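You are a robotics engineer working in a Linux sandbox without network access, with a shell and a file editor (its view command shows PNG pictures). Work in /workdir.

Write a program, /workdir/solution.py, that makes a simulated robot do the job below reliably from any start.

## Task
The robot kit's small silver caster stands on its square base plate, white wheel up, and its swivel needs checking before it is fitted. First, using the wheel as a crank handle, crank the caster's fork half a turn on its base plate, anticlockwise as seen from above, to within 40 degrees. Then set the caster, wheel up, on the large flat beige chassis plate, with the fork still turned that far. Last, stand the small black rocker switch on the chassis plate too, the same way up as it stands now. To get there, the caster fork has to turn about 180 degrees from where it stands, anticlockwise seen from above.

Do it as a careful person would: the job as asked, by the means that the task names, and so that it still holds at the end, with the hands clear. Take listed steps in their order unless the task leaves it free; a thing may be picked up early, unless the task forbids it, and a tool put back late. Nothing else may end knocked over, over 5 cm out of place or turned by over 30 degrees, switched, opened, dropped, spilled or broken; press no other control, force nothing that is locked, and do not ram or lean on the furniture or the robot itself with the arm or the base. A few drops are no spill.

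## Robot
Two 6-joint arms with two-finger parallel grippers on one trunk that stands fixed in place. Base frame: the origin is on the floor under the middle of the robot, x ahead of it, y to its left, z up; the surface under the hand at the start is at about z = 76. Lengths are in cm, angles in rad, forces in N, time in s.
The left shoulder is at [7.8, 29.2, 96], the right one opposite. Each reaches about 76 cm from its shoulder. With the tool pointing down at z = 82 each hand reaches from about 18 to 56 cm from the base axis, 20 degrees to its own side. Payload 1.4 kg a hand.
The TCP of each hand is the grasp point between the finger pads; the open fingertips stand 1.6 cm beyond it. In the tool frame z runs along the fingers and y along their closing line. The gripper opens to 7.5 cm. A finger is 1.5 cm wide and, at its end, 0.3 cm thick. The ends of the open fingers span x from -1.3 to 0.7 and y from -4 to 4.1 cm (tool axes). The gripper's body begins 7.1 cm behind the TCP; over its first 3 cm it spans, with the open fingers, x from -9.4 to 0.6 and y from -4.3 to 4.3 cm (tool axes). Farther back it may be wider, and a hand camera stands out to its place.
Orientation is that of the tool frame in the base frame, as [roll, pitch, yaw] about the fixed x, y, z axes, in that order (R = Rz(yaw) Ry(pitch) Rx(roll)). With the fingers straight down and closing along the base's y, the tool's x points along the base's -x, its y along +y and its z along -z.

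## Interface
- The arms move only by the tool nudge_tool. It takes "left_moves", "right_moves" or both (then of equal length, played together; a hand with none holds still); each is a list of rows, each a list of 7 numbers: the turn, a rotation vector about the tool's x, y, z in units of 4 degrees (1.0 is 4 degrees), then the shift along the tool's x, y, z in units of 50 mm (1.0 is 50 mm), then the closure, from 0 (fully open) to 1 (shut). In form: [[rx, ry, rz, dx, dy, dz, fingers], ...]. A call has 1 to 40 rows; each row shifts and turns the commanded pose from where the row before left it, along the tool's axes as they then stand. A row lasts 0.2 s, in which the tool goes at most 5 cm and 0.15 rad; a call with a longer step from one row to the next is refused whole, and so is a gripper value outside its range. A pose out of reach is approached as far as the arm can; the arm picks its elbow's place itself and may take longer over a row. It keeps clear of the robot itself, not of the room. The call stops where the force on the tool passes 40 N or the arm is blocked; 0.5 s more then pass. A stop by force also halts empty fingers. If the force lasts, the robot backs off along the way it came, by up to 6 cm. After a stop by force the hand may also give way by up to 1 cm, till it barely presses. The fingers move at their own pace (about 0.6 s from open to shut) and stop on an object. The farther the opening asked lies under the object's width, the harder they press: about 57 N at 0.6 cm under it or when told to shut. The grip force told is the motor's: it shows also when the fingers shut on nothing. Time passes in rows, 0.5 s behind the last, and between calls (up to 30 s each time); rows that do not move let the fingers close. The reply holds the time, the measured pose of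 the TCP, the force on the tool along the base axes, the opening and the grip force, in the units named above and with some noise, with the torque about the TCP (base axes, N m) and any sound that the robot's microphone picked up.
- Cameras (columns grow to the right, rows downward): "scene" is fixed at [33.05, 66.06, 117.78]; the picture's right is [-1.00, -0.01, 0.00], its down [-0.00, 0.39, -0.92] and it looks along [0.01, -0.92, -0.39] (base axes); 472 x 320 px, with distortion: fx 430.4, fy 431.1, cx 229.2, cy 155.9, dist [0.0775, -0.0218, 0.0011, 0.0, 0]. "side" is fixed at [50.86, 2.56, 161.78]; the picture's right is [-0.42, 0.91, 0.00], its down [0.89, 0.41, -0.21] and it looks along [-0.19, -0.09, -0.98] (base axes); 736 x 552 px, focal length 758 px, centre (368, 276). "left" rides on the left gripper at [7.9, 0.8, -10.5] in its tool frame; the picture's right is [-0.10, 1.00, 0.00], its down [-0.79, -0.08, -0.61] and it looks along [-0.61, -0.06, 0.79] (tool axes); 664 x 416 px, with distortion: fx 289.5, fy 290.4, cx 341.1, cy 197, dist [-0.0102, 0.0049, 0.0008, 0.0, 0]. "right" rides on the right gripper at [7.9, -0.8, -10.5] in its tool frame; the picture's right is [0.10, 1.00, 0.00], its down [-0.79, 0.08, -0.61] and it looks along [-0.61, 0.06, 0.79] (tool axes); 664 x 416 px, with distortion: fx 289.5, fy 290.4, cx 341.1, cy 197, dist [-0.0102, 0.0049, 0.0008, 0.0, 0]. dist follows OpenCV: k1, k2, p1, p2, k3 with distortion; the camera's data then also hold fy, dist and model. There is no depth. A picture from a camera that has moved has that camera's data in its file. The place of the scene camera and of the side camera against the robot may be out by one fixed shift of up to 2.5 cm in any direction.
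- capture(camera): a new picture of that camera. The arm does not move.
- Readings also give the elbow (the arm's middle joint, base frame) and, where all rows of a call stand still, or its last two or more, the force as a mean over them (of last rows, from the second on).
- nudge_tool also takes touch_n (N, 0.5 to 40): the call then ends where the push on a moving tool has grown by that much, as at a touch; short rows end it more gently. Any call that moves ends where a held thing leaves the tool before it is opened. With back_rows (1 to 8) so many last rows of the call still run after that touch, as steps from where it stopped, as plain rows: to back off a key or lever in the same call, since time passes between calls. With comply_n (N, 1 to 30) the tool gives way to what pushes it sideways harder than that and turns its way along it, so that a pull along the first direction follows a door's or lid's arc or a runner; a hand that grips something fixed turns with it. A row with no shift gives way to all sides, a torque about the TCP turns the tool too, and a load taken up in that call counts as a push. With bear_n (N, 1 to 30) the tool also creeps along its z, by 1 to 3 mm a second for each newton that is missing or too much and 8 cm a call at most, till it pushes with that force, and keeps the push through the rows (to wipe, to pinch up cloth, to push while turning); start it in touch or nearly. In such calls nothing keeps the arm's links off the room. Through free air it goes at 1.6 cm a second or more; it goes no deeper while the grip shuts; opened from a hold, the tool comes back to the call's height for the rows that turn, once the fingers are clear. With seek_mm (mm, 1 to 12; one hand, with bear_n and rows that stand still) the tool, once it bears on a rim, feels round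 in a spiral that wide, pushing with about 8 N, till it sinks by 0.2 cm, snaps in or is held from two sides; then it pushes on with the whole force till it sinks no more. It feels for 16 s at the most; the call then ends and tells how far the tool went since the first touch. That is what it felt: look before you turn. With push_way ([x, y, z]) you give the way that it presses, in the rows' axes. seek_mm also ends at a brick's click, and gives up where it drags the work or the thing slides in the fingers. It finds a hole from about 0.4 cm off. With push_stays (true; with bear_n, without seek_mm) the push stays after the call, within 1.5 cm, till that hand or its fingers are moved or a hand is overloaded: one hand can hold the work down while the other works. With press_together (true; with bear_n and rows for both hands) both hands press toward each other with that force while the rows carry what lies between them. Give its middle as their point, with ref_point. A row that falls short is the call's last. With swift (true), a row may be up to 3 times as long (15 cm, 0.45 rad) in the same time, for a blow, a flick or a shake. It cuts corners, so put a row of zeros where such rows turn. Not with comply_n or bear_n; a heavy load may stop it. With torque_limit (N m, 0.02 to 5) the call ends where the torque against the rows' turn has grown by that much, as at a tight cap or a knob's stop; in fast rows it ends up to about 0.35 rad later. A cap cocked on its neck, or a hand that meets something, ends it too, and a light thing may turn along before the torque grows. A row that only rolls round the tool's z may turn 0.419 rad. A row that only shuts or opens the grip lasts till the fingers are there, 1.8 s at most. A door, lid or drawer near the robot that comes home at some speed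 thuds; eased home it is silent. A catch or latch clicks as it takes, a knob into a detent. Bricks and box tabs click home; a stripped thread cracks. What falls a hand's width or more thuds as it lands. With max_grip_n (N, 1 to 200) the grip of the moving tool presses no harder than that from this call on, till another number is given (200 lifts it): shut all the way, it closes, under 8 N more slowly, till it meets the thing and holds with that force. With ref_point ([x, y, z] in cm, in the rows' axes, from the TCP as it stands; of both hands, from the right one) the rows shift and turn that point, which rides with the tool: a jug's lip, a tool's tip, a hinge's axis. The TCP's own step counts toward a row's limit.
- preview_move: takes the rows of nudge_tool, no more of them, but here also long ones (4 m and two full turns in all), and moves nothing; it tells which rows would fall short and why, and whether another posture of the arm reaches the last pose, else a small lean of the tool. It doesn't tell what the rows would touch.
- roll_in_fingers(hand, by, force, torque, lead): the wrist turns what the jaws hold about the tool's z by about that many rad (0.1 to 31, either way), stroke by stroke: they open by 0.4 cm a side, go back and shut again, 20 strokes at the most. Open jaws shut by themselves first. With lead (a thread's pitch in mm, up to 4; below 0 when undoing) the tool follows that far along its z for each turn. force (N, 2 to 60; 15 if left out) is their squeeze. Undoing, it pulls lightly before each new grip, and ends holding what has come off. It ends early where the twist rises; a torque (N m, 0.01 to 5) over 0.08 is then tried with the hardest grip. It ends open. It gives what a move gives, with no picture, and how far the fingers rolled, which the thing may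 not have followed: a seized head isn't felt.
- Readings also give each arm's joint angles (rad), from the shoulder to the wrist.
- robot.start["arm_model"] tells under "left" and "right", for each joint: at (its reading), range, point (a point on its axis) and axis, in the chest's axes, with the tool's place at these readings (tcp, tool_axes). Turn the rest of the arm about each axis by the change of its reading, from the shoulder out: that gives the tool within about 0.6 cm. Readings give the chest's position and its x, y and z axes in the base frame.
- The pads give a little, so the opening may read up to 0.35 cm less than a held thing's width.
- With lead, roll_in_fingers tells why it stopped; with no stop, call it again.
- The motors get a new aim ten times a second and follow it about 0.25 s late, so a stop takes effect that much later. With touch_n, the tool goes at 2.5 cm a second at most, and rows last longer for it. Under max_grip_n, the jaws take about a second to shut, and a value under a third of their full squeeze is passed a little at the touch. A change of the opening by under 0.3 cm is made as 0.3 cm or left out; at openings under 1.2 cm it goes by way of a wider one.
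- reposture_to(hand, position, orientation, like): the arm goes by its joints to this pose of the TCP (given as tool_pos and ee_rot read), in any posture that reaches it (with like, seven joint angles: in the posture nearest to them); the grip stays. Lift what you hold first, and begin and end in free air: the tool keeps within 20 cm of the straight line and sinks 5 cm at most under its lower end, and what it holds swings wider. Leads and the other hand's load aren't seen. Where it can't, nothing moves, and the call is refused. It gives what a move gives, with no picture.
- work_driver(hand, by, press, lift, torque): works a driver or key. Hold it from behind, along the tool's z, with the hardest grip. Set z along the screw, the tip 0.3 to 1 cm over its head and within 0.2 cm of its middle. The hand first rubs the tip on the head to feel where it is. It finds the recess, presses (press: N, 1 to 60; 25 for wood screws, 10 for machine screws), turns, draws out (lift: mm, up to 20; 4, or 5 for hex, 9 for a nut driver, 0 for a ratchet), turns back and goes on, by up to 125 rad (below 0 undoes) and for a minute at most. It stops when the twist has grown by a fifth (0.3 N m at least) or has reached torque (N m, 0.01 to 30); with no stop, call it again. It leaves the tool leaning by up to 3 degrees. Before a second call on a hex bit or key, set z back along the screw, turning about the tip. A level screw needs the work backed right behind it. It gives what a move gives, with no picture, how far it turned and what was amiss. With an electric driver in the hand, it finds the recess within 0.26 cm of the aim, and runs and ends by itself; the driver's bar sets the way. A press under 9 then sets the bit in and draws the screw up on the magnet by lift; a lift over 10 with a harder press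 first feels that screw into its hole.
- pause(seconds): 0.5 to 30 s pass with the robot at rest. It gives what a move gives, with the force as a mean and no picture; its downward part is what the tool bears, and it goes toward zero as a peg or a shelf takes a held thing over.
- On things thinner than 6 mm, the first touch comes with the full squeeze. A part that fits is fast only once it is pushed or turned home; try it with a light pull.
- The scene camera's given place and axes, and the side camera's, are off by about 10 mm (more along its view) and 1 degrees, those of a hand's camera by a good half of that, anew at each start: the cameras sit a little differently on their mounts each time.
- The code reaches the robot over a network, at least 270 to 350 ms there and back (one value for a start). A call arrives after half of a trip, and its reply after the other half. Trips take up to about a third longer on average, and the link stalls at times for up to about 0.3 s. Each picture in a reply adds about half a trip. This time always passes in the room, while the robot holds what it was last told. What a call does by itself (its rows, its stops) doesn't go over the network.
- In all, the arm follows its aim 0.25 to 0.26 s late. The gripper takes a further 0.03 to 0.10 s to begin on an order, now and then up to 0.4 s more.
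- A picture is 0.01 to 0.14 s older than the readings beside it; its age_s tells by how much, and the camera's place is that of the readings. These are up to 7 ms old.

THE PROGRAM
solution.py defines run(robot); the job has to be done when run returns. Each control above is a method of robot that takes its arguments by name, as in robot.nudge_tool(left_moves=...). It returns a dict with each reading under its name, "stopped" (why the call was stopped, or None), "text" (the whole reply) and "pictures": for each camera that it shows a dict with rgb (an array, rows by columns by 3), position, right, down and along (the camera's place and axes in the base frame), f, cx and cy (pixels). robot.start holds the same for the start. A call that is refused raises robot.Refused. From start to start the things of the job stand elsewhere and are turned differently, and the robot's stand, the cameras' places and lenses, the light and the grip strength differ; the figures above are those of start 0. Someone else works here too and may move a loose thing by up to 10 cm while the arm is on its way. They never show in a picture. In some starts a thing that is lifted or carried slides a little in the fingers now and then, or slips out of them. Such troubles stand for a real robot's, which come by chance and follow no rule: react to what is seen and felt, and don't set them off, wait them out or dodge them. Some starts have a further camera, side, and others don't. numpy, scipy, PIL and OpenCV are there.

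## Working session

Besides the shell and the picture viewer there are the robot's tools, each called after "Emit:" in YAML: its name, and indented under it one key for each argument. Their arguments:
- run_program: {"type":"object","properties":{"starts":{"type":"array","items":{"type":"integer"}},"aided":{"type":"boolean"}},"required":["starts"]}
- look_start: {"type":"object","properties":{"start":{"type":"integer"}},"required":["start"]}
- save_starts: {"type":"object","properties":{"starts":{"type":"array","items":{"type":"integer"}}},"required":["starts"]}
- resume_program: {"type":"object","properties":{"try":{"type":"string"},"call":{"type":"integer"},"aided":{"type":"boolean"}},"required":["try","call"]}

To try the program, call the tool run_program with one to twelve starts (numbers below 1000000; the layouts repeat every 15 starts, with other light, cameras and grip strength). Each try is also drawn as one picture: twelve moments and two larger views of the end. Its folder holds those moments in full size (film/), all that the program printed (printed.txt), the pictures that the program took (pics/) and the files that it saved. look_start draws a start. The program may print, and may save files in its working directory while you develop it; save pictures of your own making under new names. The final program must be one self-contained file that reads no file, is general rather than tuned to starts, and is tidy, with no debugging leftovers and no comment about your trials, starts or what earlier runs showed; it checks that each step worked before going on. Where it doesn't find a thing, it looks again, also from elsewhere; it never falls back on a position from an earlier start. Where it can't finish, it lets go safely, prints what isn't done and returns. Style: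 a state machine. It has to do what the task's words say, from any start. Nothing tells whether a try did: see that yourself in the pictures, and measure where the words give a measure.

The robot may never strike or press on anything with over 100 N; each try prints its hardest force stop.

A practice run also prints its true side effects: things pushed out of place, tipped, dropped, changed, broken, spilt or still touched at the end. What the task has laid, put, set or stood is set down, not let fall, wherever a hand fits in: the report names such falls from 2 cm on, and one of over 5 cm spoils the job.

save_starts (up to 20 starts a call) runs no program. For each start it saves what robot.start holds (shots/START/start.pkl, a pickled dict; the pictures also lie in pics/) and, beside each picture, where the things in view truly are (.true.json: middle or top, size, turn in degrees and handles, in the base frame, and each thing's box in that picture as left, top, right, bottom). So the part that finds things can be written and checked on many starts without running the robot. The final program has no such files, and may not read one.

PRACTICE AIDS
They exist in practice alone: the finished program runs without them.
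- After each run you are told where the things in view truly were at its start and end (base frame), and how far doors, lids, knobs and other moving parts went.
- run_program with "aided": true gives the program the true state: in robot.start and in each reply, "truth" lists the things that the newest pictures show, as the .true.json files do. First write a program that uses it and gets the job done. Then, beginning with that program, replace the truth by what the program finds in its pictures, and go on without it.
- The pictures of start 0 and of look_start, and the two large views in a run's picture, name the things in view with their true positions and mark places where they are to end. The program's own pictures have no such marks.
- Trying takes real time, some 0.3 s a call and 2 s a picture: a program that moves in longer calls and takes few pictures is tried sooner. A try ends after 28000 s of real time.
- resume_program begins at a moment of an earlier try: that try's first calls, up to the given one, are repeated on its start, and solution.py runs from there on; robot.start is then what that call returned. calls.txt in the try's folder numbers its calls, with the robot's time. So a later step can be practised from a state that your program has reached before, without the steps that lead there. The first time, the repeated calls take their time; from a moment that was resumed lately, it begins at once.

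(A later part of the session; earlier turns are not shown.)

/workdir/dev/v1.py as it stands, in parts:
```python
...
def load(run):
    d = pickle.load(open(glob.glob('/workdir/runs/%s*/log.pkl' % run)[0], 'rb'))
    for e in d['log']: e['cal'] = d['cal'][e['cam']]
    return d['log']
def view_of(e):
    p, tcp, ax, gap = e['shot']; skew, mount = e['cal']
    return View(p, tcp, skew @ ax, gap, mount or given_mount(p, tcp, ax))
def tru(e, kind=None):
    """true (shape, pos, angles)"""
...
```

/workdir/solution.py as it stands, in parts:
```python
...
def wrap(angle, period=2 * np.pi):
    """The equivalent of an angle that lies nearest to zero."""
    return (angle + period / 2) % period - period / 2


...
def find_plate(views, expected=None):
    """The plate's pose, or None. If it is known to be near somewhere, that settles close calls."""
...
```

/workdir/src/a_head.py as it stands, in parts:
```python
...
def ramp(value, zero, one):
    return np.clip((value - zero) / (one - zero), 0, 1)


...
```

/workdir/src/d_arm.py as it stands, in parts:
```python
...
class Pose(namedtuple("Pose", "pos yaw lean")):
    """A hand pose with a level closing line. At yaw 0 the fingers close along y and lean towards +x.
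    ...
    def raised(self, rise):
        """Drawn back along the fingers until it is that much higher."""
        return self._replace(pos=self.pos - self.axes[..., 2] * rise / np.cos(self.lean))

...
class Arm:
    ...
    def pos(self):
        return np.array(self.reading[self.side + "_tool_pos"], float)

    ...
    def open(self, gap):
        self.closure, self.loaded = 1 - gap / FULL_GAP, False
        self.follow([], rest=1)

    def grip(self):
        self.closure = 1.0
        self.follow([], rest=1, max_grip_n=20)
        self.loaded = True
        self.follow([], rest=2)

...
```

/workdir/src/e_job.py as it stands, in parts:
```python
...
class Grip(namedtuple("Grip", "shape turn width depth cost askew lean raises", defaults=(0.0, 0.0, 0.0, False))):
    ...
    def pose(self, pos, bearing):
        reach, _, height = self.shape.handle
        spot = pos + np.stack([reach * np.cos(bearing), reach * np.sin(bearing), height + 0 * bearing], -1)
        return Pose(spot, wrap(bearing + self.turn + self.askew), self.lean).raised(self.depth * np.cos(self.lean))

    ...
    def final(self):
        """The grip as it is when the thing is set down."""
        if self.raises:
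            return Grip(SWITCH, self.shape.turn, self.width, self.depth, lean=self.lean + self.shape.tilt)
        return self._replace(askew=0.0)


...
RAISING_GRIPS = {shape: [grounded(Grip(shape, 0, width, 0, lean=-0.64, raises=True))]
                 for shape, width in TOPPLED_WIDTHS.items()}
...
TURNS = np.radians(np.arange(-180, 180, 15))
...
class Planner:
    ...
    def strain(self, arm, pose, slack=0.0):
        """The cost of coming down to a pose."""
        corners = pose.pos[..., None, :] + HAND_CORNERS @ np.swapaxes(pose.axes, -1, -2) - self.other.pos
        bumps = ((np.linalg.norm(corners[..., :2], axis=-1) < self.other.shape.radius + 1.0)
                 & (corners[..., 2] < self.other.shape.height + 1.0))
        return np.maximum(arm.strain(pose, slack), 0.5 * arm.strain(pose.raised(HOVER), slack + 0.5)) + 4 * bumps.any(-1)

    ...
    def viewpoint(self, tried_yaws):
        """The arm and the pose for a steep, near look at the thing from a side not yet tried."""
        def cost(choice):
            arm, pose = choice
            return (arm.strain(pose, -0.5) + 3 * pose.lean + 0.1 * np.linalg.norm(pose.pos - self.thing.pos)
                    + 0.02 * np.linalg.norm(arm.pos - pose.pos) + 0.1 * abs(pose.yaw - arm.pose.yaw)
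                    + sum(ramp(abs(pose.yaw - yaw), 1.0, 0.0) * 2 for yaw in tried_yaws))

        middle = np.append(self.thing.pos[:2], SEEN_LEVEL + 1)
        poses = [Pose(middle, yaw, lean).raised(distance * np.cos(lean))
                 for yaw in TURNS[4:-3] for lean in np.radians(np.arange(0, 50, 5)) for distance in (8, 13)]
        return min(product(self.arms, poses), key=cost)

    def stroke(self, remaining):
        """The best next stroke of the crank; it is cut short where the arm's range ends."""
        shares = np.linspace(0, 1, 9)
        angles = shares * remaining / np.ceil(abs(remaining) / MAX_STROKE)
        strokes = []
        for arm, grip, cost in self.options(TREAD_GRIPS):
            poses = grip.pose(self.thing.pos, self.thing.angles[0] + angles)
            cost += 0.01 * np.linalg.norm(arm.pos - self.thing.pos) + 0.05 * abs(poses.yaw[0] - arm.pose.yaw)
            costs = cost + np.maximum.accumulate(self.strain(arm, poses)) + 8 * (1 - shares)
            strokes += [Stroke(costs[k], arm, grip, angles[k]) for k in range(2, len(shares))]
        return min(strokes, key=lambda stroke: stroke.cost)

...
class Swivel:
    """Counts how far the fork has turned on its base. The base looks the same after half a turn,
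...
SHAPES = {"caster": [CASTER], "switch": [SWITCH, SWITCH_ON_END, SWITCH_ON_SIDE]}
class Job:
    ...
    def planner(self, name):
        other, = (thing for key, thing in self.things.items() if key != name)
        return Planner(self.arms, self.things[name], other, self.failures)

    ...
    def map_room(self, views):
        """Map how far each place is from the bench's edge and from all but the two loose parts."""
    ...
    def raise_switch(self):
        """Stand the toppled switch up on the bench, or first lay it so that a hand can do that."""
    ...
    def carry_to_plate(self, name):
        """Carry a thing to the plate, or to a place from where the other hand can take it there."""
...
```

```bash
cd /workdir; cat > dev/build.sh <<'EOF'
cd /workdir
if [ "$1" = dev ]; then (cat src/[a-e]_*.py; echo; echo "_DROPS = ${2:-0}"; cat dev/wrap.py) > solution.py; else cat src/[a-e]_*.py | grep -v '_LOG' > solution.py; fi
python -c "import ast;ast.parse(open('solution.py').read())" && python -m pyflakes solution.py 2>/dev/null; wc -l solution.py
EOF
sh dev/build.sh dev 0; cat > dev/t_plan.py <<'EOF'
exec(open('/workdir/dev/v1.py').read()); exec(open('/workdir/src/d_arm.py').read()); exec(open('/workdir/src/e_job.py').read())
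class R: start=pickle.load(open('/workdir/shots/0/start.pkl','rb'))
for g in RAISING_GRIPS.values():
    g=g[0]; print(g.shape.handle,g.depth,np.degrees([g.lean,g.final.lean]),g.pose(np.zeros(3),0.).pos,g.final.pose(np.zeros(3),-g.final.turn).pos)
for run in sys.argv[1:]:
    L=load(run)[:8]; V=[view_of(e) for e in L]; j=Job(R)
    j.things={k:tru(L[-1],k) for k in SHAPES}; j.plate=find_plate(V); j.map_room(V); j.swivel=Swivel(j.things['caster'])
    def carry(p,along=None): print('   ',round(float(p.cost),1),p.arm and (p.arm.side,np.degrees([p.grip.turn,p.grip.askew,p.grip.lean,p.turn]).round(),p.spot,along,p.grip.raises),'%.1fs'%(time.time()-t0))
    j.carry=carry; print(run); t0=time.time(); s=j.planner('caster').stroke(np.pi); a,p=j.planner('caster').viewpoint([]); print('   stroke',s.cost,np.degrees([s.grip.lean,s.angle]),'view',a.side,p.pos,np.degrees(p[1:]),'%.1fs'%(time.time()-t0))
    for f in(j.make_room,lambda:j.carry_to_plate('caster'),lambda:j.carry_to_plate('switch')): t0=time.time(); f()
    for b in(0,1.5,3,4.5):
        j.things['switch']=j.things['switch']._replace(shape=SWITCH_ON_END,angles=np.array([b])); t0=time.time(); j.raise_switch()
EOF
python3 dev/t_plan.py 010_start45 013_start57 011_start46
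```

```text
1320 solution.py
[0.38 0.   0.77] 1.0874470987691098 [-36.67  44.12] [1.02 0.   1.64] [-0.76  0.    2.11]
[ 0.38 -0.    0.51] 1.406272811958421 [-36.67  45.84] [1.22 0.   1.64] [-1.01  0.    2.31]
010_start45
   stroke 0.5830155019813132 [ 0. 60.] view left [41.3  8.1 85.3] [30.  0.] 0.1s
    0.6 ('left', array([0., 0., 5., 0.]), array([38. ,  8. , 76.3]), None, False) 0.1s
    1.2 ('left', array([ 0.,  0., 20.,  0.]), array([43.85, -2.93, 76.6 ]), np.float64(-4.3), False) 0.0s
    2.8 ('left', array([  0.,   0.,  15., -30.]), array([43.56, -2.08, 76.6 ]), np.float64(-5.2), False) 0.4s
    4.2 ('left', array([  0.,   0.,  15., -45.]), array([36. , -8. , 76.3]), None, False) 0.0s
    1.1 ('left', array([  0.,   0., -37., -45.]), array([50. , 10. , 76.3]), None, True) 0.1s
    4.0 ('left', array([180.,   0.,  15., -30.]), array([36. , -8. , 76.3]), None, False) 0.0s
    4.0 ('left', array([180.,   0.,   0., -15.]), array([44. , 16. , 76.3]), None, False) 0.1s
013_start57
   stroke inf [ 0. 15.] view left [60.54  7.16 82.96] [-15.  45.] 0.1s
    4.6 ('left', array([180.,   0.,  40.,   0.]), array([ 46. , -12. ,  76.3]), None, False) 0.1s
    3.9 ('left', array([180.,   0.,  40.,   0.]), array([56.55, -3.72, 76.6 ]), np.float64(-4.3), False) 0.5s
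    2.2 ('right', array([180.,   0.,  20., -60.]), array([ 57.61, -13.77,  76.6 ]), np.float64(5.8), False) 0.0s
    3.9 ('right', array([  0.,   0.,  10., -60.]), array([ 44. , -10. ,  76.3]), None, False) 0.1s
    3.8 ('right', array([ 0.,  0.,  5., 30.]), array([ 44. , -12. ,  76.3]), None, False) 0.1s
    3.5 ('right', array([180.,   0.,  10., -45.]), array([ 46. , -10. ,  76.3]), None, False) 0.0s
    3.4 ('right', array([180.,   0.,  10.,  30.]), array([44. , -8. , 76.3]), None, False) 0.1s
011_start46
   stroke 1.0032216867150934 [ 0. 60.] view left [50.6 21.1 85.3] [75.  0.] 0.1s
    1.7 ('left', array([ 0.,  0., 10.,  0.]), array([46. , 18. , 76.3]), None, False) 0.1s
    6.2 ('left', array([  0.,   0.,  10., -75.]), array([46. , 12. , 76.3]), None, False) 0.5s
    2.2 ('right', array([180.,   0.,  20., -30.]), array([ 56.83, -22.03,  76.6 ]), np.float64(2.6), False) 0.0s
    4.8 ('left', array([  0.,   0.,  15., -75.]), array([44. ,  0. , 76.3]), None, False) 0.0s
    1.6 ('left', array([  0.,   0., -37., -60.]), array([46. ,  2. , 76.3]), None, True) 0.0s
    4.3 ('left', array([180.,   0.,  15., -30.]), array([44. ,  0. , 76.3]), None, False) 0.0s
    4.6 ('right', array([180.,   0.,  15.,  15.]), array([ 46. , -18. ,  76.3]), None, False) 0.0s
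```

```bash
cd /workdir; python3 - <<'EOF'
s=open('src/e_job.py').read()
old=s[s.index("        def cost(choice):"):s.index("    def stroke(self")]
new='''        def cost(choice):
            arm, pose = choice
            ray = pose.pos + pose.axes @ arm.mount[0] - middle
            distance = np.linalg.norm(ray)
            return (arm.strain(pose, -0.3) + 0.1 * distance + 6 * ramp(ray[2] / distance, 0.9, 0.4) ** 2
                    + 0.02 * np.linalg.norm(arm.pos - pose.pos) + 0.1 * abs(pose.yaw - arm.pose.yaw)
                    + sum(2 * ramp(abs(pose.yaw - yaw), 1.0, 0.0) for yaw in tried_yaws))

        middle = np.append(self.thing.pos[:2], SEEN_LEVEL + 1)
        poses = [Pose(middle, yaw, lean).raised(distance * np.cos(lean))
                 for yaw in TURNS[4:-3] for lean in np.radians(np.arange(0, 55, 5)) for distance in (8, 12, 16, 20)]
        return min(product(self.arms, poses), key=cost)

'''
open('src/e_job.py','w').write(s.replace(old,new))
s=open('dev/t_plan.py').read().replace("j=Job(R)\n","j=Job(R)\n    for a in j.arms: a.mount=(np.array([7.9,0,-10.5]),None)\n"); open('dev/t_plan.py','w').write(s)
EOF
python3 dev/t_plan.py 013_start57 011_start52 011_start47 | grep stroke; sh dev/build.sh dev 2
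```

```text
   stroke inf [ 0. 15.] view left [54.92  8.67 93.68] [-15.  35.] 0.1s
   stroke inf [ 0. 15.] view left [55.43 20.8  88.18] [ 0. 25.] 0.1s
   stroke inf [ 0. 15.] view left [54.1  15.41 88.18] [-15.  25.] 0.1s
1322 solution.py
```

Emit:
run_program:
  starts: [60,61,63,64]
  aided: true

```text
start 60: the program ran to its end; ended at 514 s after 312 calls; force stops 0; side effects: none; picture: runs/014_start60/film.png
truly, at the start (base frame, cm): caster fork middle [41.4, 8.0, 76.7], turned to -0.0 degrees (shut 0.0, open 360.0); caster middle [41.3, 8.1, 76.1], turned -110.0 degrees; chassis plate middle [45.4, -6.9, 76.1], turned -71.0 degrees; rocker switch middle [49.5, 9.6, 76.7], turned 26.0 degrees; caster wheel middle [42.5, 7.2, 78.0], turned to 0.0 degrees (shut 0.0, open 360.0); rocker middle [49.5, 9.6, 77.5], turned to 11.0 degrees (shut 11.0, open -11.0); wire offcut middle [63.8, -8.2, 77.5], turned -104.0 degrees; wire offcut middle [65.0, -8.5, 77.5], turned -92.0 degrees; steel parts dish middle [65.0, -8.5, 78.1], turned -90.0 degrees; wire offcut middle [66.2, -8.8, 77.5], turned -80.0 degrees; soldering tile middle [66.5, -26.5, 76.3], turned -88.0 degrees; cross screwdriver middle [70.0, 4.5, 77.5], turned -4.0 degrees; test key middle [65.6, 10.6, 78.3], slid to -0.0 (shut 0.0, open 0.3); sprung contact middle [65.0, 16.2, 78.9], slid to 0.0 (shut 0.0, open 0.3); solder reel middle [67.2, -37.6, 77.3], turned -90.0 degrees; pliers middle [46.8, -51.8, 76.8], turned -20.0 degrees
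truly, at the end (base frame, cm): caster fork middle [44.3, -3.5, 77.0], turned to 175.6 degrees (shut 0.0, open 360.0); caster middle [44.4, -3.6, 76.4], turned -106.0 degrees; chassis plate middle [45.8, -7.2, 76.1], turned -71.0 degrees; rocker switch middle [47.7, -12.6, 77.0], turned 67.0 degrees; pliers middle [46.8, -51.8, 76.8], turned -20.0 degrees; sponge middle [41.0, -66.0, 77.6]; rocker middle [47.7, -12.6, 77.8], turned to 11.0 degrees (shut 11.0, open -11.0); battery lead middle [63.6, 34.8, 76.2]; battery clip middle [64.0, 31.2, 76.3], turned -95.0 degrees; 9 volt battery middle [65.7, 42.3, 76.8], turned -90.0 degrees; AA battery middle [65.3, 46.2, 76.7], turned 0.0 degrees; AA battery middle [65.3, 47.6, 76.7], turned 0.0 degrees; AA battery middle [65.3, 49.1, 76.7], turned 0.0 degrees; solder reel middle [67.2, -37.6, 77.3], turned -90.0 degrees; kitchen scale tare button middle [50.4, -70.5, 77.9], slid to -0.0 (shut 0.0, open 0.2); barrel plug middle [66.4, 37.5, 76.4], turned -89.0 degrees
truly, parts that move: caster fork turns from 0 (shut) to 360 (open) degrees: -0 at the start, -0 to 181.4 on the way, 175.6 at the end; caster wheel turns from 0 (shut) to 360 (open) degrees: 0 at the start, -104.8 to 46 on the way, 42.4 at the end; rocker turns from 11 (shut) to -11 (open) degrees: 11 at the start, 11 to 11 on the way, 11 at the end; test key slides from 0 (shut) to 3 (open) mm: -0 at the start, -0 to -0 on the way, -0 at the end; sprung contact slides from 0 (shut) to 3 (open) mm: 0 at the start, 0 to 0 on the way, 0 at the end; ribbon end turns from 0 (shut) to 75 (open) degrees: -0 at the start, -0 to -0 on the way, -0 at the end; ribbon end turns from 0 (shut) to 75 (open) degrees: -0 at the start, -0 to -0 on the way, -0 at the end; run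 key slides from 0 (shut) to 3 (open) mm: -0 at the start, -0 to -0 on the way, -0 at the end
SURVEY CRANK 0 (l0) CRANK 56 (l0) CRANK 118 (l0) CASTER (l15) SWITCH (l25) DROP SB: dropped on purpose; RAISE_SWITCH (r15S) ? RAISE_SWITCH (r-37S) SWITCH (r5) DROP SB: dropped on purpose; CHECK Done: the fork is turned by 173 degrees; both parts stand on the plate. cpu 37

start 61: the program ran to its end; ended at 443 s after 271 calls; force stops 0; side effects: power switch was dropped, not set down; rocker switch was let fall 5 cm into its place; picture: runs/014_start61/film.png
truly, at the start (base frame, cm): caster fork middle [50.7, 21.0, 76.7], turned to -0.0 degrees (shut 0.0, open 360.0); caster middle [50.6, 21.1, 76.1], turned -104.0 degrees; chassis plate middle [56.5, -19.6, 76.1], turned -78.0 degrees; rocker switch middle [46.8, 2.8, 76.7], turned -122.0 degrees; caster wheel middle [51.9, 20.3, 78.0], turned to 0.0 degrees (shut 0.0, open 360.0); rocker middle [46.8, 2.8, 77.5], turned to 11.0 degrees (shut 11.0, open -11.0); sprung contact middle [75.0, 16.2, 78.9], slid to 0.0 (shut 0.0, open 0.3); battery clip middle [74.0, 31.2, 76.3], turned -95.0 degrees; battery lead middle [73.6, 34.8, 76.2]; test key middle [75.6, 10.6, 78.3], slid to -0.0 (shut 0.0, open 0.3)
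truly, at the end (base frame, cm): caster fork middle [55.6, -16.1, 77.0], turned to 206.2 degrees (shut 0.0, open 360.0); caster middle [55.7, -16.2, 76.4], turned -132.0 degrees; chassis plate middle [56.6, -19.7, 76.1], turned -78.0 degrees; rocker switch middle [56.9, -22.6, 77.0], turned -152.0 degrees; pliers middle [56.8, -51.7, 76.8], turned -20.0 degrees; rocker middle [56.9, -22.6, 77.8], turned to 11.0 degrees (shut 11.0, open -11.0); sponge middle [51.0, -66.0, 77.6]; caster wheel middle [54.5, -15.3, 78.3], turned to -308.9 degrees (shut 0.0, open 360.0)
truly, parts that move: caster fork turns from 0 (shut) to 360 (open) degrees: -0 at the start, -0 to 206.5 on the way, 206.2 at the end; caster wheel turns from 0 (shut) to 360 (open) degrees: 0 at the start, -421 to 0 on the way, -308.9 at the end; rocker turns from 11 (shut) to -11 (open) degrees: 11 at the start, 11 to 11 on the way, 11 at the end; sprung contact slides from 0 (shut) to 3 (open) mm: 0 at the start, 0 to 0 on the way, 0 at the end; test key slides from 0 (shut) to 3 (open) mm: -0 at the start, -0 to -0 on the way, -0 at the end; ribbon end turns from 0 (shut) to 75 (open) degrees: -0 at the start, -0 to -0 on the way, -0 at the end; ribbon end turns from 0 (shut) to 75 (open) degrees: -0 at the start, -0 to -0 on the way, -0 at the end; ribbon span turns from 0 (shut) to 75 (open) degrees: -0.8 at the start, -0.8 to -0.8 on the way, -0.8 at the end
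SURVEY CRANK 0 (l0) CRANK 60 (l5) CRANK 117 (l5) CASTER (l45) SB: the caster has been moved; CRANK 151 (l5) CASTER (l45) SB: the left arm has lost what it held; while getting clear: the left arm stopped in row 1 (left hand): the held th; CASTER (l45) SWITCH (r20) DROP SB: dropped on purpose; CHECK Done: the fork is turned by 205 degrees; both parts stand on the plate. cpu 35

start 63: the program ran to its end; ended at 356 s after 226 calls; force stops 0; side effects: power switch tipped; picture: runs/014_start63/film.png
truly, at the start (base frame, cm): caster fork middle [50.5, -9.0, 76.7], turned to -0.0 degrees (shut 0.0, open 360.0); caster middle [50.4, -8.9, 76.1], turned -125.0 degrees; chassis plate middle [47.0, -19.6, 76.1], turned -1.0 degrees; rocker switch middle [52.6, -3.2, 76.7], turned 15.0 degrees; caster wheel middle [51.3, -10.1, 78.0], turned to 0.0 degrees (shut 0.0, open 360.0); rocker middle [52.6, -3.2, 77.5], turned to 11.0 degrees (shut 11.0, open -11.0); wire offcut middle [68.8, -13.2, 77.5], turned -104.0 degrees; test key middle [70.6, 5.6, 78.3], slid to -0.0 (shut 0.0, open 0.3); wire offcut middle [70.0, -13.5, 77.5], turned -92.0 degrees; steel parts dish middle [70.0, -13.5, 78.1], turned -90.0 degrees; wire offcut middle [71.2, -13.8, 77.5], turned -80.0 degrees; cell tester middle [72.5, 8.2, 77.6], turned -90.0 degrees; soldering tile middle [71.5, -31.5, 76.3], turned -88.0 degrees; battery clip middle [69.0, 26.2, 76.3], turned -95.0 degrees; pliers middle [51.8, -56.8, 76.8], turned -20.0 degrees; cross screwdriver middle [75.0, -0.5, 77.5], turned -4.0 degrees
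truly, at the end (base frame, cm): caster fork middle [45.2, -19.6, 77.0], turned to 170.7 degrees (shut 0.0, open 360.0); caster middle [45.2, -19.8, 76.4], turned -148.0 degrees; chassis plate middle [47.0, -19.6, 76.1], turned -1.0 degrees; rocker switch middle [48.8, -20.8, 77.2], turned -164.0 degrees; caster wheel middle [45.0, -18.3, 78.4], turned to 256.3 degrees (shut 0.0, open 360.0); rocker middle [49.0, -20.7, 76.5], turned to 11.0 degrees (shut 11.0, open -11.0); pliers middle [51.8, -56.8, 76.8], turned -20.0 degrees; sponge middle [46.0, -71.0, 77.6]; battery lead middle [68.6, 29.8, 76.2]; AA battery middle [70.3, 41.2, 76.7], turned 0.0 degrees; AA battery middle [70.3, 42.6, 76.7], turned 0.0 degrees; AA battery middle [70.3, 44.1, 76.7], turned 0.0 degrees; 9 volt battery middle [70.7, 37.3, 76.8], turned -90.0 degrees; AA battery middle [70.3, 45.5, 76.7], turned 0.0 degrees; red lead middle [69.7, 50.8, 77.1]; battery clip middle [69.0, 26.2, 76.3], turned -95.0 degrees
truly, parts that move: caster fork turns from 0 (shut) to 360 (open) degrees: -0 at the start, -0 to 171.6 on the way, 170.7 at the end; caster wheel turns from 0 (shut) to 360 (open) degrees: 0 at the start, 0 to 284 on the way, 256.3 at the end; rocker turns from 11 (shut) to -11 (open) degrees: 11 at the start, 11 to 11 on the way, 11 at the end; test key slides from 0 (shut) to 3 (open) mm: -0 at the start, -0 to -0 on the way, -0 at the end; ribbon end turns from 0 (shut) to 75 (open) degrees: -0 at the start, -0 to -0 on the way, -0 at the end; ribbon end turns from 0 (shut) to 75 (open) degrees: -0 at the start, -0 to -0 on the way, -0 at the end; ribbon span turns from 0 (shut) to 75 (open) degrees: -0.8 at the start, -0.8 to -0.8 on the way, -0.8 at the end; ribbon span turns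 from 0 (shut) to 75 (open) degrees: -0.7 at the start, -0.7 to -0.7 on the way, -0.7 at the end
SURVEY CRANK 0 (r15) MAKE_ROOM (r20) CRANK 71 (r0) CRANK 117 (r5) CASTER (r5) SWITCH (r20) DROP SB: dropped on purpose; CHECK ? Done: the fork is turned by 172 degrees; both parts stand on the plate. cpu 30

start 64: the program ran to its end; ended at 576 s after 373 calls; force stops 0; side effects: none; picture: runs/014_start64/film.png
truly, at the start (base frame, cm): caster fork middle [42.2, 5.9, 76.7], turned to -0.0 degrees (shut 0.0, open 360.0); caster middle [42.3, 6.0, 76.1], turned 171.0 degrees; chassis plate middle [44.6, -20.4, 76.1], turned 105.0 degrees; rocker switch middle [48.1, 0.5, 76.7], turned 136.0 degrees; caster wheel middle [41.6, 4.6, 78.0], turned to 0.0 degrees (shut 0.0, open 360.0); rocker middle [48.1, 0.5, 77.5], turned to 11.0 degrees (shut 11.0, open -11.0); wire offcut middle [65.0, -13.5, 77.5], turned -92.0 degrees; steel parts dish middle [65.0, -13.5, 78.1], turned -90.0 degrees; wire offcut middle [66.2, -13.8, 77.5], turned -80.0 degrees; red lead middle [64.7, 50.8, 77.1]; AA battery middle [65.3, 44.1, 76.7], turned 0.0 degrees; AA battery middle [65.3, 45.5, 76.7], turned 0.0 degrees; AA battery middle [65.3, 42.6, 76.7], turned 0.0 degrees; AA battery middle [65.3, 41.2, 76.7], turned 0.0 degrees; battery holder middle [65.3, 51.3, 76.7], turned -90.0 degrees; 9 volt battery middle [65.7, 37.3, 76.8], turned -90.0 degrees
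truly, at the end (base frame, cm): caster fork middle [46.1, -22.3, 77.0], turned to 190.4 degrees (shut 0.0, open 360.0); caster middle [46.1, -22.4, 76.4], turned 159.0 degrees; chassis plate middle [45.2, -20.1, 76.1], turned 102.0 degrees; rocker switch middle [44.4, -14.8, 77.0], turned 156.0 degrees; pliers middle [46.8, -56.8, 76.8], turned -20.0 degrees; caster wheel middle [46.8, -21.1, 78.3], turned to -237.9 degrees (shut 0.0, open 360.0); rocker middle [44.4, -14.8, 77.8], turned to 11.0 degrees (shut 11.0, open -11.0); sponge middle [41.0, -71.0, 77.6]; AA battery middle [65.3, 41.2, 76.7], turned 0.0 degrees; AA battery middle [65.3, 42.6, 76.7], turned 0.0 degrees; battery lead middle [63.6, 29.8, 76.2]; AA battery middle [65.3, 44.1, 76.7], turned 0.0 degrees; 9 volt battery middle [65.7, 37.3, 76.8], turned -90.0 degrees; AA battery middle [65.3, 45.5, 76.7], turned 0.0 degrees; red lead middle [64.7, 50.8, 77.1]; solder reel middle [67.2, -42.6, 77.3], turned -90.0 degrees
truly, parts that move: caster fork turns from 0 (shut) to 360 (open) degrees: -0 at the start, -0 to 190.4 on the way, 190.4 at the end; caster wheel turns from 0 (shut) to 360 (open) degrees: 0 at the start, -239.8 to 77.3 on the way, -237.9 at the end; rocker turns from 11 (shut) to -11 (open) degrees: 11 at the start, 10.8 to 11 on the way, 11 at the end; sprung contact slides from 0 (shut) to 3 (open) mm: 0 at the start, 0 to 0 on the way, 0 at the end; ribbon end turns from 0 (shut) to 75 (open) degrees: -0 at the start, -0 to -0 on the way, -0 at the end; test key slides from 0 (shut) to 3 (open) mm: -0 at the start, -0 to -0 on the way, -0 at the end; ribbon end turns from 0 (shut) to 75 (open) degrees: -0 at the start, -0 to -0 on the way, -0 at the end; ribbon span turns from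 0 (shut) to 75 (open) degrees: -0.8 at the start, -0.8 to -0.8 on the way, -0.8 at the end
SURVEY CRANK 0 (l0) CRANK 61 (l0) CRANK 118 (l0) CASTER (r15) SWITCH (r5) SB: the switch needs another grip; SWITCH (r15) DROP SB: dropped on purpose; ? CHECK SWITCH (r0) DROP SB: dropped on purpose; RAISE_SWITCH (r0E) RAISE_SWITCH (r-37E) SB: the right arm is at the end of its reach; RAISE_SWITCH (r-37E) SWITCH (r0) CHECK Done: the fork is turned by 191 degrees; both parts stand on the plate. cpu 45
```

```bash
cd /workdir; cut -c1-200 runs/014_start61/log.txt | sed -n '/CARRY_CASTER/,$p' | head -70; echo; cut -c1-200 runs/014_start63/log.txt | tail -32
```

```text
[103] CARRY_CASTER
[103]    grasp left caster turn 180 askew 0 lean 45 width 1.9
[107]    look 18 l z83.2 caster [50.68 20.54 75.35] [151.  77.] sc 0.96 mg 0.03 | true  c[50.7, 20.6, 76.1] y-104 t0 r[46.8, 2.8, 76.7] y-122 t0 f181
[111]    look 19 l z80.4 caster [49.89 12.57 75.4 ] [112. 161.] sc 1.08 mg 0.50 | true  c[49.8, 12.4, 76.1] y-116 t0 r[46.8, 2.8, 76.7] y-122 t0 f154
[111]   setback: the caster has been moved
[113] INSPECT
[115]    look 20 l z85.6 caster [49.48 12.52 75.73] [109. 244.] sc 1.12 mg 0.15 | true  c[49.8, 12.4, 76.1] y-116 t0 r[46.8, 2.8, 76.7] y-122 t0 f154
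[115]    plain True swivel 151
[115] CRANK
[115]   the fork has turned 151 degrees
[115]    grasp left caster turn -90 askew 0 lean 5 width 2.4
[119]    look 21 l z83.7 caster [49.43 12.63 76.  ] [109. 244.] sc 1.17 mg 0.13 | true  c[49.8, 12.4, 76.1] y-116 t0 r[46.8, 2.8, 76.7] y-122 t0 f154
[122]    look 22 l z81.6 caster [49.52 12.62 75.99] [108. 244.] sc 1.17 mg 0.13 | true  c[49.8, 12.4, 76.1] y-116 t0 r[46.8, 2.8, 76.7] y-122 t0 f154
[127]    gripped [48.93 13.99 79.01] 2.43 | true  c[50.2, 12.6, 76.1] y-116 t0 r[46.8, 2.8, 76.7] y-122 t0 f150
[136] INSPECT
[137]    look 23 l z83.5 caster [50.04 12.27 76.12] [136.  63.] sc 1.13 mg 0.10 | true  c[50.4, 12.4, 76.1] y-116 t0 r[46.8, 2.8, 76.7] y-122 t0 f180
[137]    plain True swivel 178
[137] CARRY_CASTER
[137]    grasp left caster turn 180 askew 0 lean 45 width 1.9
[141]    look 24 l z83.5 caster [50.42 12.52 75.39] [136.  64.] sc 1.04 mg 0.13 | true  c[50.4, 12.4, 76.1] y-116 t0 r[46.8, 2.8, 76.7] y-122 t0 f180
[145]    look 25 l z80.4 caster [50.53 12.36 75.39] [136.  65.] sc 1.00 mg 0.10 | true  c[50.4, 12.4, 76.1] y-116 t0 r[46.8, 2.8, 76.7] y-122 t0 f180
[151]    gripped [49.45 13.73 78.24] 1.86 | true  c[50.7, 12.4, 76.2] y-111 t1 r[46.8, 2.8, 76.7] y-122 t0 f174
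[156]   setback: the left arm has lost what it held
[157]   while getting clear: the left arm stopped in row 1 (left hand): the held thing left the tool; the commanded pose is now the measured one
[163] INSPECT
[166]    look 26 l z85.4 caster [50.16 11.31 75.44] [-213. -296.] sc 1.18 mg 0.26 | true  c[50.3, 11.4, 76.1] y-117 t0 r[46.8, 2.8, 76.7] y-122 t0 f192
[166]    plain True swivel 189
[166] CARRY_CASTER
[166]    grasp left caster turn 180 askew 0 lean 45 width 1.9
[170]    look 27 l z82.7 caster [50.33 11.41 75.3 ] [-212. -295.] sc 0.94 mg 0.10 | true  c[50.3, 11.4, 76.1] y-117 t0 r[46.8, 2.8, 76.7] y-122 t0 f192
[173]    look 28 l z80.4 caster [50.41 11.39 75.33] [-212. -295.] sc 0.92 mg 0.10 | true  c[50.3, 11.4, 76.1] y-117 t0 r[46.8, 2.8, 76.7] y-122 t0 f192
[179]    gripped [48.82 12.33 78.08] 1.82 | true  c[50.3, 11.3, 76.2] y-118 t1 r[46.8, 2.8, 76.7] y-122 t0 f192
[198]    plate 29 (array([ 56.25, -19.25]), 286) [0.32 0.52] | true ([56.5, -19.6], -78.0)
[212]    lowered [ 54.21 -14.83  78.66] expected 79.17 | true  c[55.8, -16.2, 76.5] y-132 t3 r[46.8, 2.8, 76.7] y-122 t0 f206
[218] INSPECT
[221]    look 30 r z85.1 caster [ 55.75 -16.01  76.37] [-212. -132.] sc 0.96 mg 0.06 | true  c[55.7, -16.2, 76.4] y-132 t0 r[46.8, 2.8, 76.7] y-122 t0 f206
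[221]    plain True swivel 206
[221]    plate 30 (array([ 56.75, -19.5 ]), 283) [0.67 0.88] | true ([56.6, -19.7], -78.0)
[221] CARRY_SWITCH
[221]    grasp right switch turn 0 askew 0 lean 20 width 1.05
[225]    look 31 r z83.2 switch [46.88  3.28 76.29] [58.] sc 1.33 mg 0.44 | true  c[55.7, -16.2, 76.4] y-132 t0 r[46.8, 2.8, 76.7] y-122 t0 f206
[228]    look 32 r z80.8 switch [46.85  3.33 76.09] [58.] sc 1.32 mg 0.69 | true  c[55.7, -16.2, 76.4] y-132 t0 r[46.8, 2.8, 76.7] y-122 t0 f206
[233]    gripped [46.8   3.34 78.24] 0.99 | true  c[55.7, -16.2, 76.4] y-132 t0 r[46.8, 2.8, 76.7] y-122 t0 f206
[255]    plate 33 (array([ 56.75, -20.  ]), 282) [0.6  0.86] | true ([56.6, -19.7], -78.0)
[257]    plate 34 (array([ 56.75, -20.  ]), 281) [0.61 0.86] | true ([56.6, -19.7], -78.0)
[258]   setback: dropped on purpose
[263] INSPECT
[266]    look 35 r z85.3 switch [ 57.14 -22.46  76.02] [28.] sc 1.21 mg 0.24 | true  c[55.7, -16.2, 76.4] y-132 t0 r[56.9, -22.6, 77.0] y-152 t0 f206
[266]    plain True swivel 206
[266]    plate 35 (array([ 56.75, -19.75]), 283) [0.65 0.92] | true ([56.6, -19.7], -78.0)
[266] CHECK
[266] INSPECT
[268]    look 36 r z85.5 switch [ 57.2  -22.54  75.89] [29.] sc 1.21 mg 0.24 | true  c[55.7, -16.2, 76.4] y-132 t0 r[56.9, -22.6, 77.0] y-152 t0 f206
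[268]    plain True swivel 206
[268]    plate 36 (array([ 56.5, -20. ]), 281) [0.65 0.91] | true ([56.6, -19.7], -78.0)
[268] INSPECT
[270]    look 37 r z85.1 caster [ 55.78 -16.01  76.32] [-212. -132.] sc 0.98 mg 0.08 | true  c[55.7, -16.2, 76.4] y-132 t0 r[56.9, -22.6, 77.0] y-152 t0 f206
[270]    plain True swivel 205
[270]    plate 37 (array([ 56.75, -19.5 ]), 283) [0.65 0.88] | true ([56.6, -19.7], -78.0)
[271] Done: the fork is turned by 205 degrees; both parts stand on the plate.

[144]    look 22 r z81.4 caster [42.87 -5.17 76.22] [110.  45.] sc 1.24 mg 0.20 | true  c[42.4, -5.7, 76.1] y-135 t0 r[52.6, -3.2, 76.7] y15 t0 f170
[149]    gripped [42.4  -3.8  78.85] 1.88 | true  c[42.5, -5.8, 76.2] y-133 t1 r[52.6, -3.2, 76.7] y15 t0 f170
[162]    plate 23 (array([ 47.5 , -19.25]), 0) [0.57 0.82] | true ([47.0, -19.6], -1.0)
[173]    lowered [ 45.5  -18.06  79.03] expected 79.40 | true  c[45.2, -19.8, 76.4] y-148 t0 r[52.6, -3.2, 76.7] y15 t0 f170
[178] INSPECT
[179]    look 24 r z83.7 caster [ 45.7  -19.53  76.31] [96. 33.] sc 1.16 mg 0.19 | true  c[45.2, -19.8, 76.4] y-148 t0 r[52.6, -3.2, 76.7] y15 t0 f171
[179]    plain True swivel 171
[179]    plate 24 (array([ 47.5 , -19.25]), 0) [0.6  0.85] | true ([47.0, -19.6], -1.0)
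[179] CARRY_SWITCH
[179]    grasp right switch turn 0 askew 0 lean 20 width 1.05
[183]    look 25 r z82.9 switch [53.13 -3.25 75.96] [15.] sc 1.32 mg 0.85 | true  c[45.2, -19.8, 76.4] y-148 t0 r[52.6, -3.2, 76.7] y15 t0 f171
[187]    look 26 r z80.4 switch [53.07 -3.13 75.97] [15.] sc 1.32 mg 0.88 | true  c[45.2, -19.8, 76.4] y-148 t0 r[52.6, -3.2, 76.7] y15 t0 f171
[196]    gripped [52.72 -3.42 77.93] 0.97 | true  c[45.2, -19.8, 76.4] y-148 t0 r[52.6, -3.6, 76.7] y16 t0 f171
[209]    plate 27 (array([ 47.25, -19.75]), 0) [0.37 0.48] | true ([47.0, -19.6], -1.0)
[211]    plate 28 (array([ 47.25, -19.75]), 0) [0.37 0.49] | true ([47.0, -19.6], -1.0)
[212]   setback: dropped on purpose
[217] INSPECT
[219]    look 29 r z85.6 switch [ 49.37 -20.76  75.5 ] [16.] sc 1.12 mg 0.32 | true  c[45.2, -19.8, 76.4] y-148 t0 r[48.8, -20.8, 77.2] y-164 t169 f171
[219]    plain True swivel 171
[219]    plate 29 (array([ 47.25, -19.75]), 0) [0.42 0.52] | true ([47.0, -19.6], -1.0)
[219] CHECK
[219] INSPECT
[221]    look 30 r z85.7 switch [ 49.21 -20.71  75.6 ] [16.] sc 1.11 mg 0.02 | true  c[45.2, -19.8, 76.4] y-148 t0 r[48.8, -20.8, 77.2] y-164 t169 f171
[221]    plain False swivel 171
[223]    look 31 r z85.6 switch [ 49.3  -20.32  75.75] [22.] sc 1.03 mg 0.18 | true  c[45.2, -19.8, 76.4] y-148 t0 r[48.8, -20.8, 77.2] y-164 t169 f171
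[223]    plain True swivel 171
[223]    plate 31 (array([ 47.5 , -19.25]), 0) [0.69 0.94] | true ([47.0, -19.6], -1.0)
[223] INSPECT
[225]    look 32 r z85.7 caster [ 45.79 -19.4   76.65] [97. 33.] sc 1.15 mg 0.19 | true  c[45.2, -19.8, 76.4] y-148 t0 r[48.8, -20.8, 77.2] y-164 t169 f171
[225]    plain True swivel 172
[225]    plate 32 (array([ 47.75, -19.  ]), 0) [0.66 0.92] | true ([47.0, -19.6], -1.0)
[226] Done: the fork is turned by 172 degrees; both parts stand on the plate.
```

```bash
cd /workdir; ls; ls src dev; wc -l src/*.py; cat dev/build.sh; cat src/a_head.py src/b_view.py
```

```text
dev
mont.py
pics
runs
shots
solution.py
src
src_v1
start0
summ.py
v
dev:
D.pkl
build.sh
cal.py
cand.pkl
crops.py
ds.py
e1.py
e10.py
e2.py
e3.py
e4.py
e5.py
e6.py
e7.py
e8.py
e9.py
looks.pkl
mask.pkl
mk.py
mlog.py
motion0.py
p2.py
rect.py
ref.pkl
rl.py
sf.pkl
show.py
show2.py
stats.py
surv.pkl
t_base.py
t_col.py
t_fit.py
t_look.py
t_mask.py
t_plan.py
t_skew.py
t_surv.py
tips.py
tips2.py
v1.py
v2.py
v3.py
v4.py
v5.py
v6.py
v7.py
wrap.py
xlib.py

src:
a_head.py
b_view.py
c_find.py
d_arm.py
e_job.py
   49 src/a_head.py
  155 src/b_view.py
  279 src/c_find.py
  231 src/d_arm.py
  537 src/e_job.py
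 1251 total
cd /workdir
if [ "$1" = dev ]; then (cat src/[a-e]_*.py; echo; echo "_DROPS = ${2:-0}"; cat dev/wrap.py) > solution.py; else cat src/[a-e]_*.py | grep -v '_LOG' > solution.py; fi
python -c "import ast;ast.parse(open('solution.py').read())" && python -m pyflakes solution.py 2>/dev/null; wc -l solution.py
"""Crank a caster's fork half a turn, then set the caster and a rocker switch on the chassis plate.

Lengths are in cm, angles in rad and forces in N, in the robot's base frame. Everything is found
with the two hand cameras; the job itself is the state machine in class Job.
"""
from collections import Counter, namedtuple
from enum import Enum, auto
from functools import cached_property
from itertools import combinations, product

import cv2
import numpy as np
from scipy.optimize import least_squares, minimize
from scipy.spatial.transform import Rotation

BENCH_Z = 76.0
PLATE_Z = BENCH_Z + 0.3
FULL_GAP = 7.5


def wrap(angle, period=2 * np.pi):
    """The equivalent of an angle that lies nearest to zero."""
    return (angle + period / 2) % period - period / 2


def ramp(value, zero, one):
    return np.clip((value - zero) / (one - zero), 0, 1)


def heading(angle):
    return np.array([np.cos(angle), np.sin(angle)])


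def turn_z(angle):
    c, s = np.cos(angle), np.sin(angle)
    return np.array([[c, -s, 0], [s, c, 0], [0, 0, 1]])


def box(xs, ys, zs):
    return np.array(list(product(xs, ys, zs)), float)


def ring(radius, count=16):
    return radius * heading(np.arange(count) * 2 * np.pi / count).T


def prism(outline, zs):
    return np.array([(x, y, z) for x, y in outline for z in zs])


# ---------------------------------------------------------------- pictures

FOREIGN, WOOD, BEIGE = range(3)             # the channels of View.colours
FINGER_APEX = np.array([0.68, 0.15, 1.5])   # the tip's corner nearest the camera, y from the pad
FINGER_SECTIONS = [box((-0.5, 0.7), (0, 0.3), (1.6,)),
                   box((-2.5, 1.0), (0, 1.15), (-2.5,)),
                   box((-6.0, 1.1), (0, 2.6), (-6.3,))]
GRIPPER_BODY = box((-9.4, 1.0), (-6.5, 6.5), (-6.0, -9.5))


class View:
    """A hand camera's picture, with the pose of the hand that took it."""

    def __init__(self, picture, tcp, axes, gap, mount):
        self.rgb = picture["rgb"]
        self.height, self.width = self.rgb.shape[:2]
        self.focal = np.array([picture["f"], picture.get("fy", picture["f"])])
        self.centre = np.array([picture["cx"], picture["cy"]])
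        self.dist = np.array(picture.get("dist", np.zeros(5)), float)
        self.tcp, self.axes, self.gap = tcp, axes, gap
        self.origin = tcp + axes @ mount[0]
        self.camera_axes = axes @ mount[1]
        self.clear = self._clear_of_gripper()

    @cached_property
    def colours(self):
        """Per pixel, from 0 to 1: how foreign it is to bench and plate, how much it looks like
        the bench's wood and how much like the plate."""
        rgb = self.rgb.astype(np.float32)
        red, green, blue = np.moveaxis(np.log(rgb + 20), -1, 0)
        chroma, warmth = rgb[..., 0] - rgb[..., 2], red - blue
        foreign = np.minimum(ramp(chroma / self._background(chroma), 0.75, 0.2),
                             ramp(warmth / self._background(100 * warmth) * 100, 0.95, 0.65))
        wood = ramp(red - green, 0.22, 0.32) * ramp(green - blue, 0.02, 0.12)
        wood_green = np.average(green, weights=wood * self.clear + 1e-6)
        beige = (1 - wood) * ramp(green - wood_green, 0.15, 0.4) * ramp(warmth, 0.15, 0.3)
        return np.dstack([foreign, wood, beige]).astype(np.float32)

    @cached_property
    def tones(self):
        """Per pixel: its lightness and its warmth against the light round it, and how foreign it is."""
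        red, green, blue = np.moveaxis(self.rgb.astype(np.float32), -1, 0)
        light = cv2.blur(green, (41, 41)) + 20
        return np.dstack([green / light, (red - blue) / light, self.colours[..., FOREIGN]])

    def _background(self, image):
        typical = max(np.percentile(image[self.clear > 0], 75), 10)
        filled = np.clip(np.where(self.clear, image, typical), 0.5 * typical, 255).astype(np.uint8)
        return cv2.resize(cv2.medianBlur(filled[::4, ::4].copy(), 51), (self.width, self.height))

    def _distort(self, xy):
        k1, k2, p1, p2, k3 = self.dist
        x, y = xy[..., 0], xy[..., 1]
        r2 = np.minimum(x * x + y * y, 2.5)
        gain = 1 + r2 * (k1 + r2 * (k2 + r2 * k3))
        return np.stack([x * gain + 2 * p1 * x * y + p2 * (r2 + 2 * x * x),
                         y * gain + 2 * p2 * x * y + p1 * (r2 + 2 * y * y)], -1)

    def project(self, points):
        local = (points - self.origin) @ self.camera_axes
        return self.centre + self.focal * self._distort(local[..., :2] / np.maximum(local[..., 2:], 0.5))

    def rays(self, pixels):
        seen = (np.asarray(pixels, float) - self.centre) / self.focal
        xy = seen
        for _ in range(3):
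            xy = xy + seen - self._distort(xy)
        return np.insert(xy, 2, 1.0, axis=-1) @ self.camera_axes.T

    def sample(self, image, points):
        """An image's values at a grid of points, and which of the points are in sight."""
        u, v = np.moveaxis(self.project(points).astype(np.float32), -1, 0)
        in_sight = cv2.remap(self.clear, u, v, cv2.INTER_NEAREST) > 0
        return cv2.remap(image, u, v, cv2.INTER_LINEAR, borderMode=cv2.BORDER_REPLICATE), in_sight

    def _clear_of_gripper(self):
        solids = [GRIPPER_BODY]
        for side, (upper, lower) in product((-1, 1), zip(FINGER_SECTIONS, FINGER_SECTIONS[1:])):
            solids.append((np.vstack([upper, lower]) + (0, self.gap / 2, 0)) * (1, side, 1))
        clear = np.ones((self.height, self.width), np.uint8)
        for solid in solids:
            outline = cv2.convexHull(self.project(self.tcp + solid @ self.axes.T).round().astype(np.int32))
            cv2.fillConvexPoly(clear, outline, 0)
        return cv2.erode(clear, np.ones((7, 7), np.uint8))


def on_level(origin, rays, z):
    """Where rays from the origin meet the level z."""
    return origin + rays * (z - origin[..., 2:]) / np.minimum(rays[..., 2:], -1e-3)


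def given_mount(picture, tcp, axes):
    """The camera's place and axes in the tool frame, as the robot tells them."""
    camera_axes = np.column_stack([picture[key] for key in ("right", "down", "along")])
    return axes.T @ (picture["position"] - tcp), axes.T @ camera_axes


def find_apex(brightness, guess, reach=36):
    """The pixel of a dark fingertip that points up into a lighter background."""
    corner = np.round(guess).astype(int) - reach
    patch = brightness[corner[1]:corner[1] + 3 * reach, corner[0]:corner[0] + 2 * reach]
    level = (np.percentile(patch[-12:], 15) + np.percentile(patch[:reach], 25)) / 2
    dark = cv2.resize(patch.astype(np.float32), None, fx=4, fy=4) < level
    labels = cv2.connectedComponents(dark.astype(np.uint8))[1]
    rows, columns = np.nonzero(labels == np.bincount(labels[-1], dark[-1]).argmax())
    return corner + np.array([columns[rows < rows.min() + 8].mean() + 0.5, rows.min()]) / 4 - 0.5


def mount_shift(views):
    """How far the camera sits off its given place (tool frame), from the fingertips; None if unsure."""
    view = views[0]
    brightness = np.max([v.rgb[..., 0] for v in views], axis=0)
    tips = np.array([view.tcp + view.axes @ ((FINGER_APEX + (0, view.gap / 2, 0)) * (1, side, 1))
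                     for side in (-1, 1)])
    rays = view.rays([find_apex(brightness, pixel) for pixel in view.project(tips)])
    sides = np.column_stack([-rays[0], rays[1]])
    depths = np.linalg.lstsq(sides, tips[1] - tips[0], rcond=None)[0]
    misfit = np.linalg.norm(sides @ depths - (tips[1] - tips[0]))
    shift = view.axes.T @ (tips.mean(0) - view.origin - depths @ rays / 2)
    return shift if misfit < 0.2 and np.linalg.norm(shift) < 2.0 else None


def hand_skew(views):
    """The rotation from the hand's read axes to its true ones, found by making the views agree
    on the bench's grain; None if unsure. Each view's place is allowed to be a little off."""
    sift = cv2.SIFT_create(contrastThreshold=0.015)
    features = [sift.detectAndCompute(cv2.cvtColor(v.rgb, cv2.COLOR_RGB2GRAY), v.clear) for v in views]
    pairs, rays = [], []
    for i, j in combinations([k for k, found in enumerate(features) if len(found[0]) > 1], 2):
        for best, second in cv2.BFMatcher().knnMatch(features[i][1], features[j][1], k=2):
            if best.distance < 0.75 * second.distance:
                pairs.append((i, j))
                rays.append([views[i].rays(features[i][0][best.queryIdx].pt),
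                             views[j].rays(features[j][0][best.trainIdx].pt)])
    if len(pairs) < 60:
        return None
    pairs, rays = np.array(pairs), np.array(rays)
    tcps, origins = np.array([v.tcp for v in views]), np.array([v.origin for v in views])

    def gaps(x):
        skew = Rotation.from_rotvec(x[:3]).as_matrix()
        cameras = (tcps + (origins - tcps) @ skew.T + 0.5 * x[3:].reshape(-1, 3))[pairs]
        spots = on_level(cameras, rays @ skew.T, BENCH_Z + 0.1)
        distance = np.linalg.norm(spots - cameras, axis=-1).mean(1, keepdims=True)
        return (spots[:, 0] - spots[:, 1])[:, :2] * (30 / distance) ** 2

    x = np.zeros(3 + 3 * len(views))
    for scale in np.repeat((1.5, 0.5, 0.2, 0.1), 2):
        weights = 1 / (1 + (np.linalg.norm(gaps(x), axis=1, keepdims=True) / scale) ** 2)
        weights *= 50 / np.linalg.norm(weights)
        x = least_squares(lambda y: np.append(gaps(y) * weights, y[3:]), x).x
    agreeing = np.sum(np.linalg.norm(gaps(x), axis=1) < 0.3)
    return Rotation.from_rotvec(x[:3]).as_matrix() if agreeing > 40 and np.linalg.norm(x[:3]) < 0.17 else None
```

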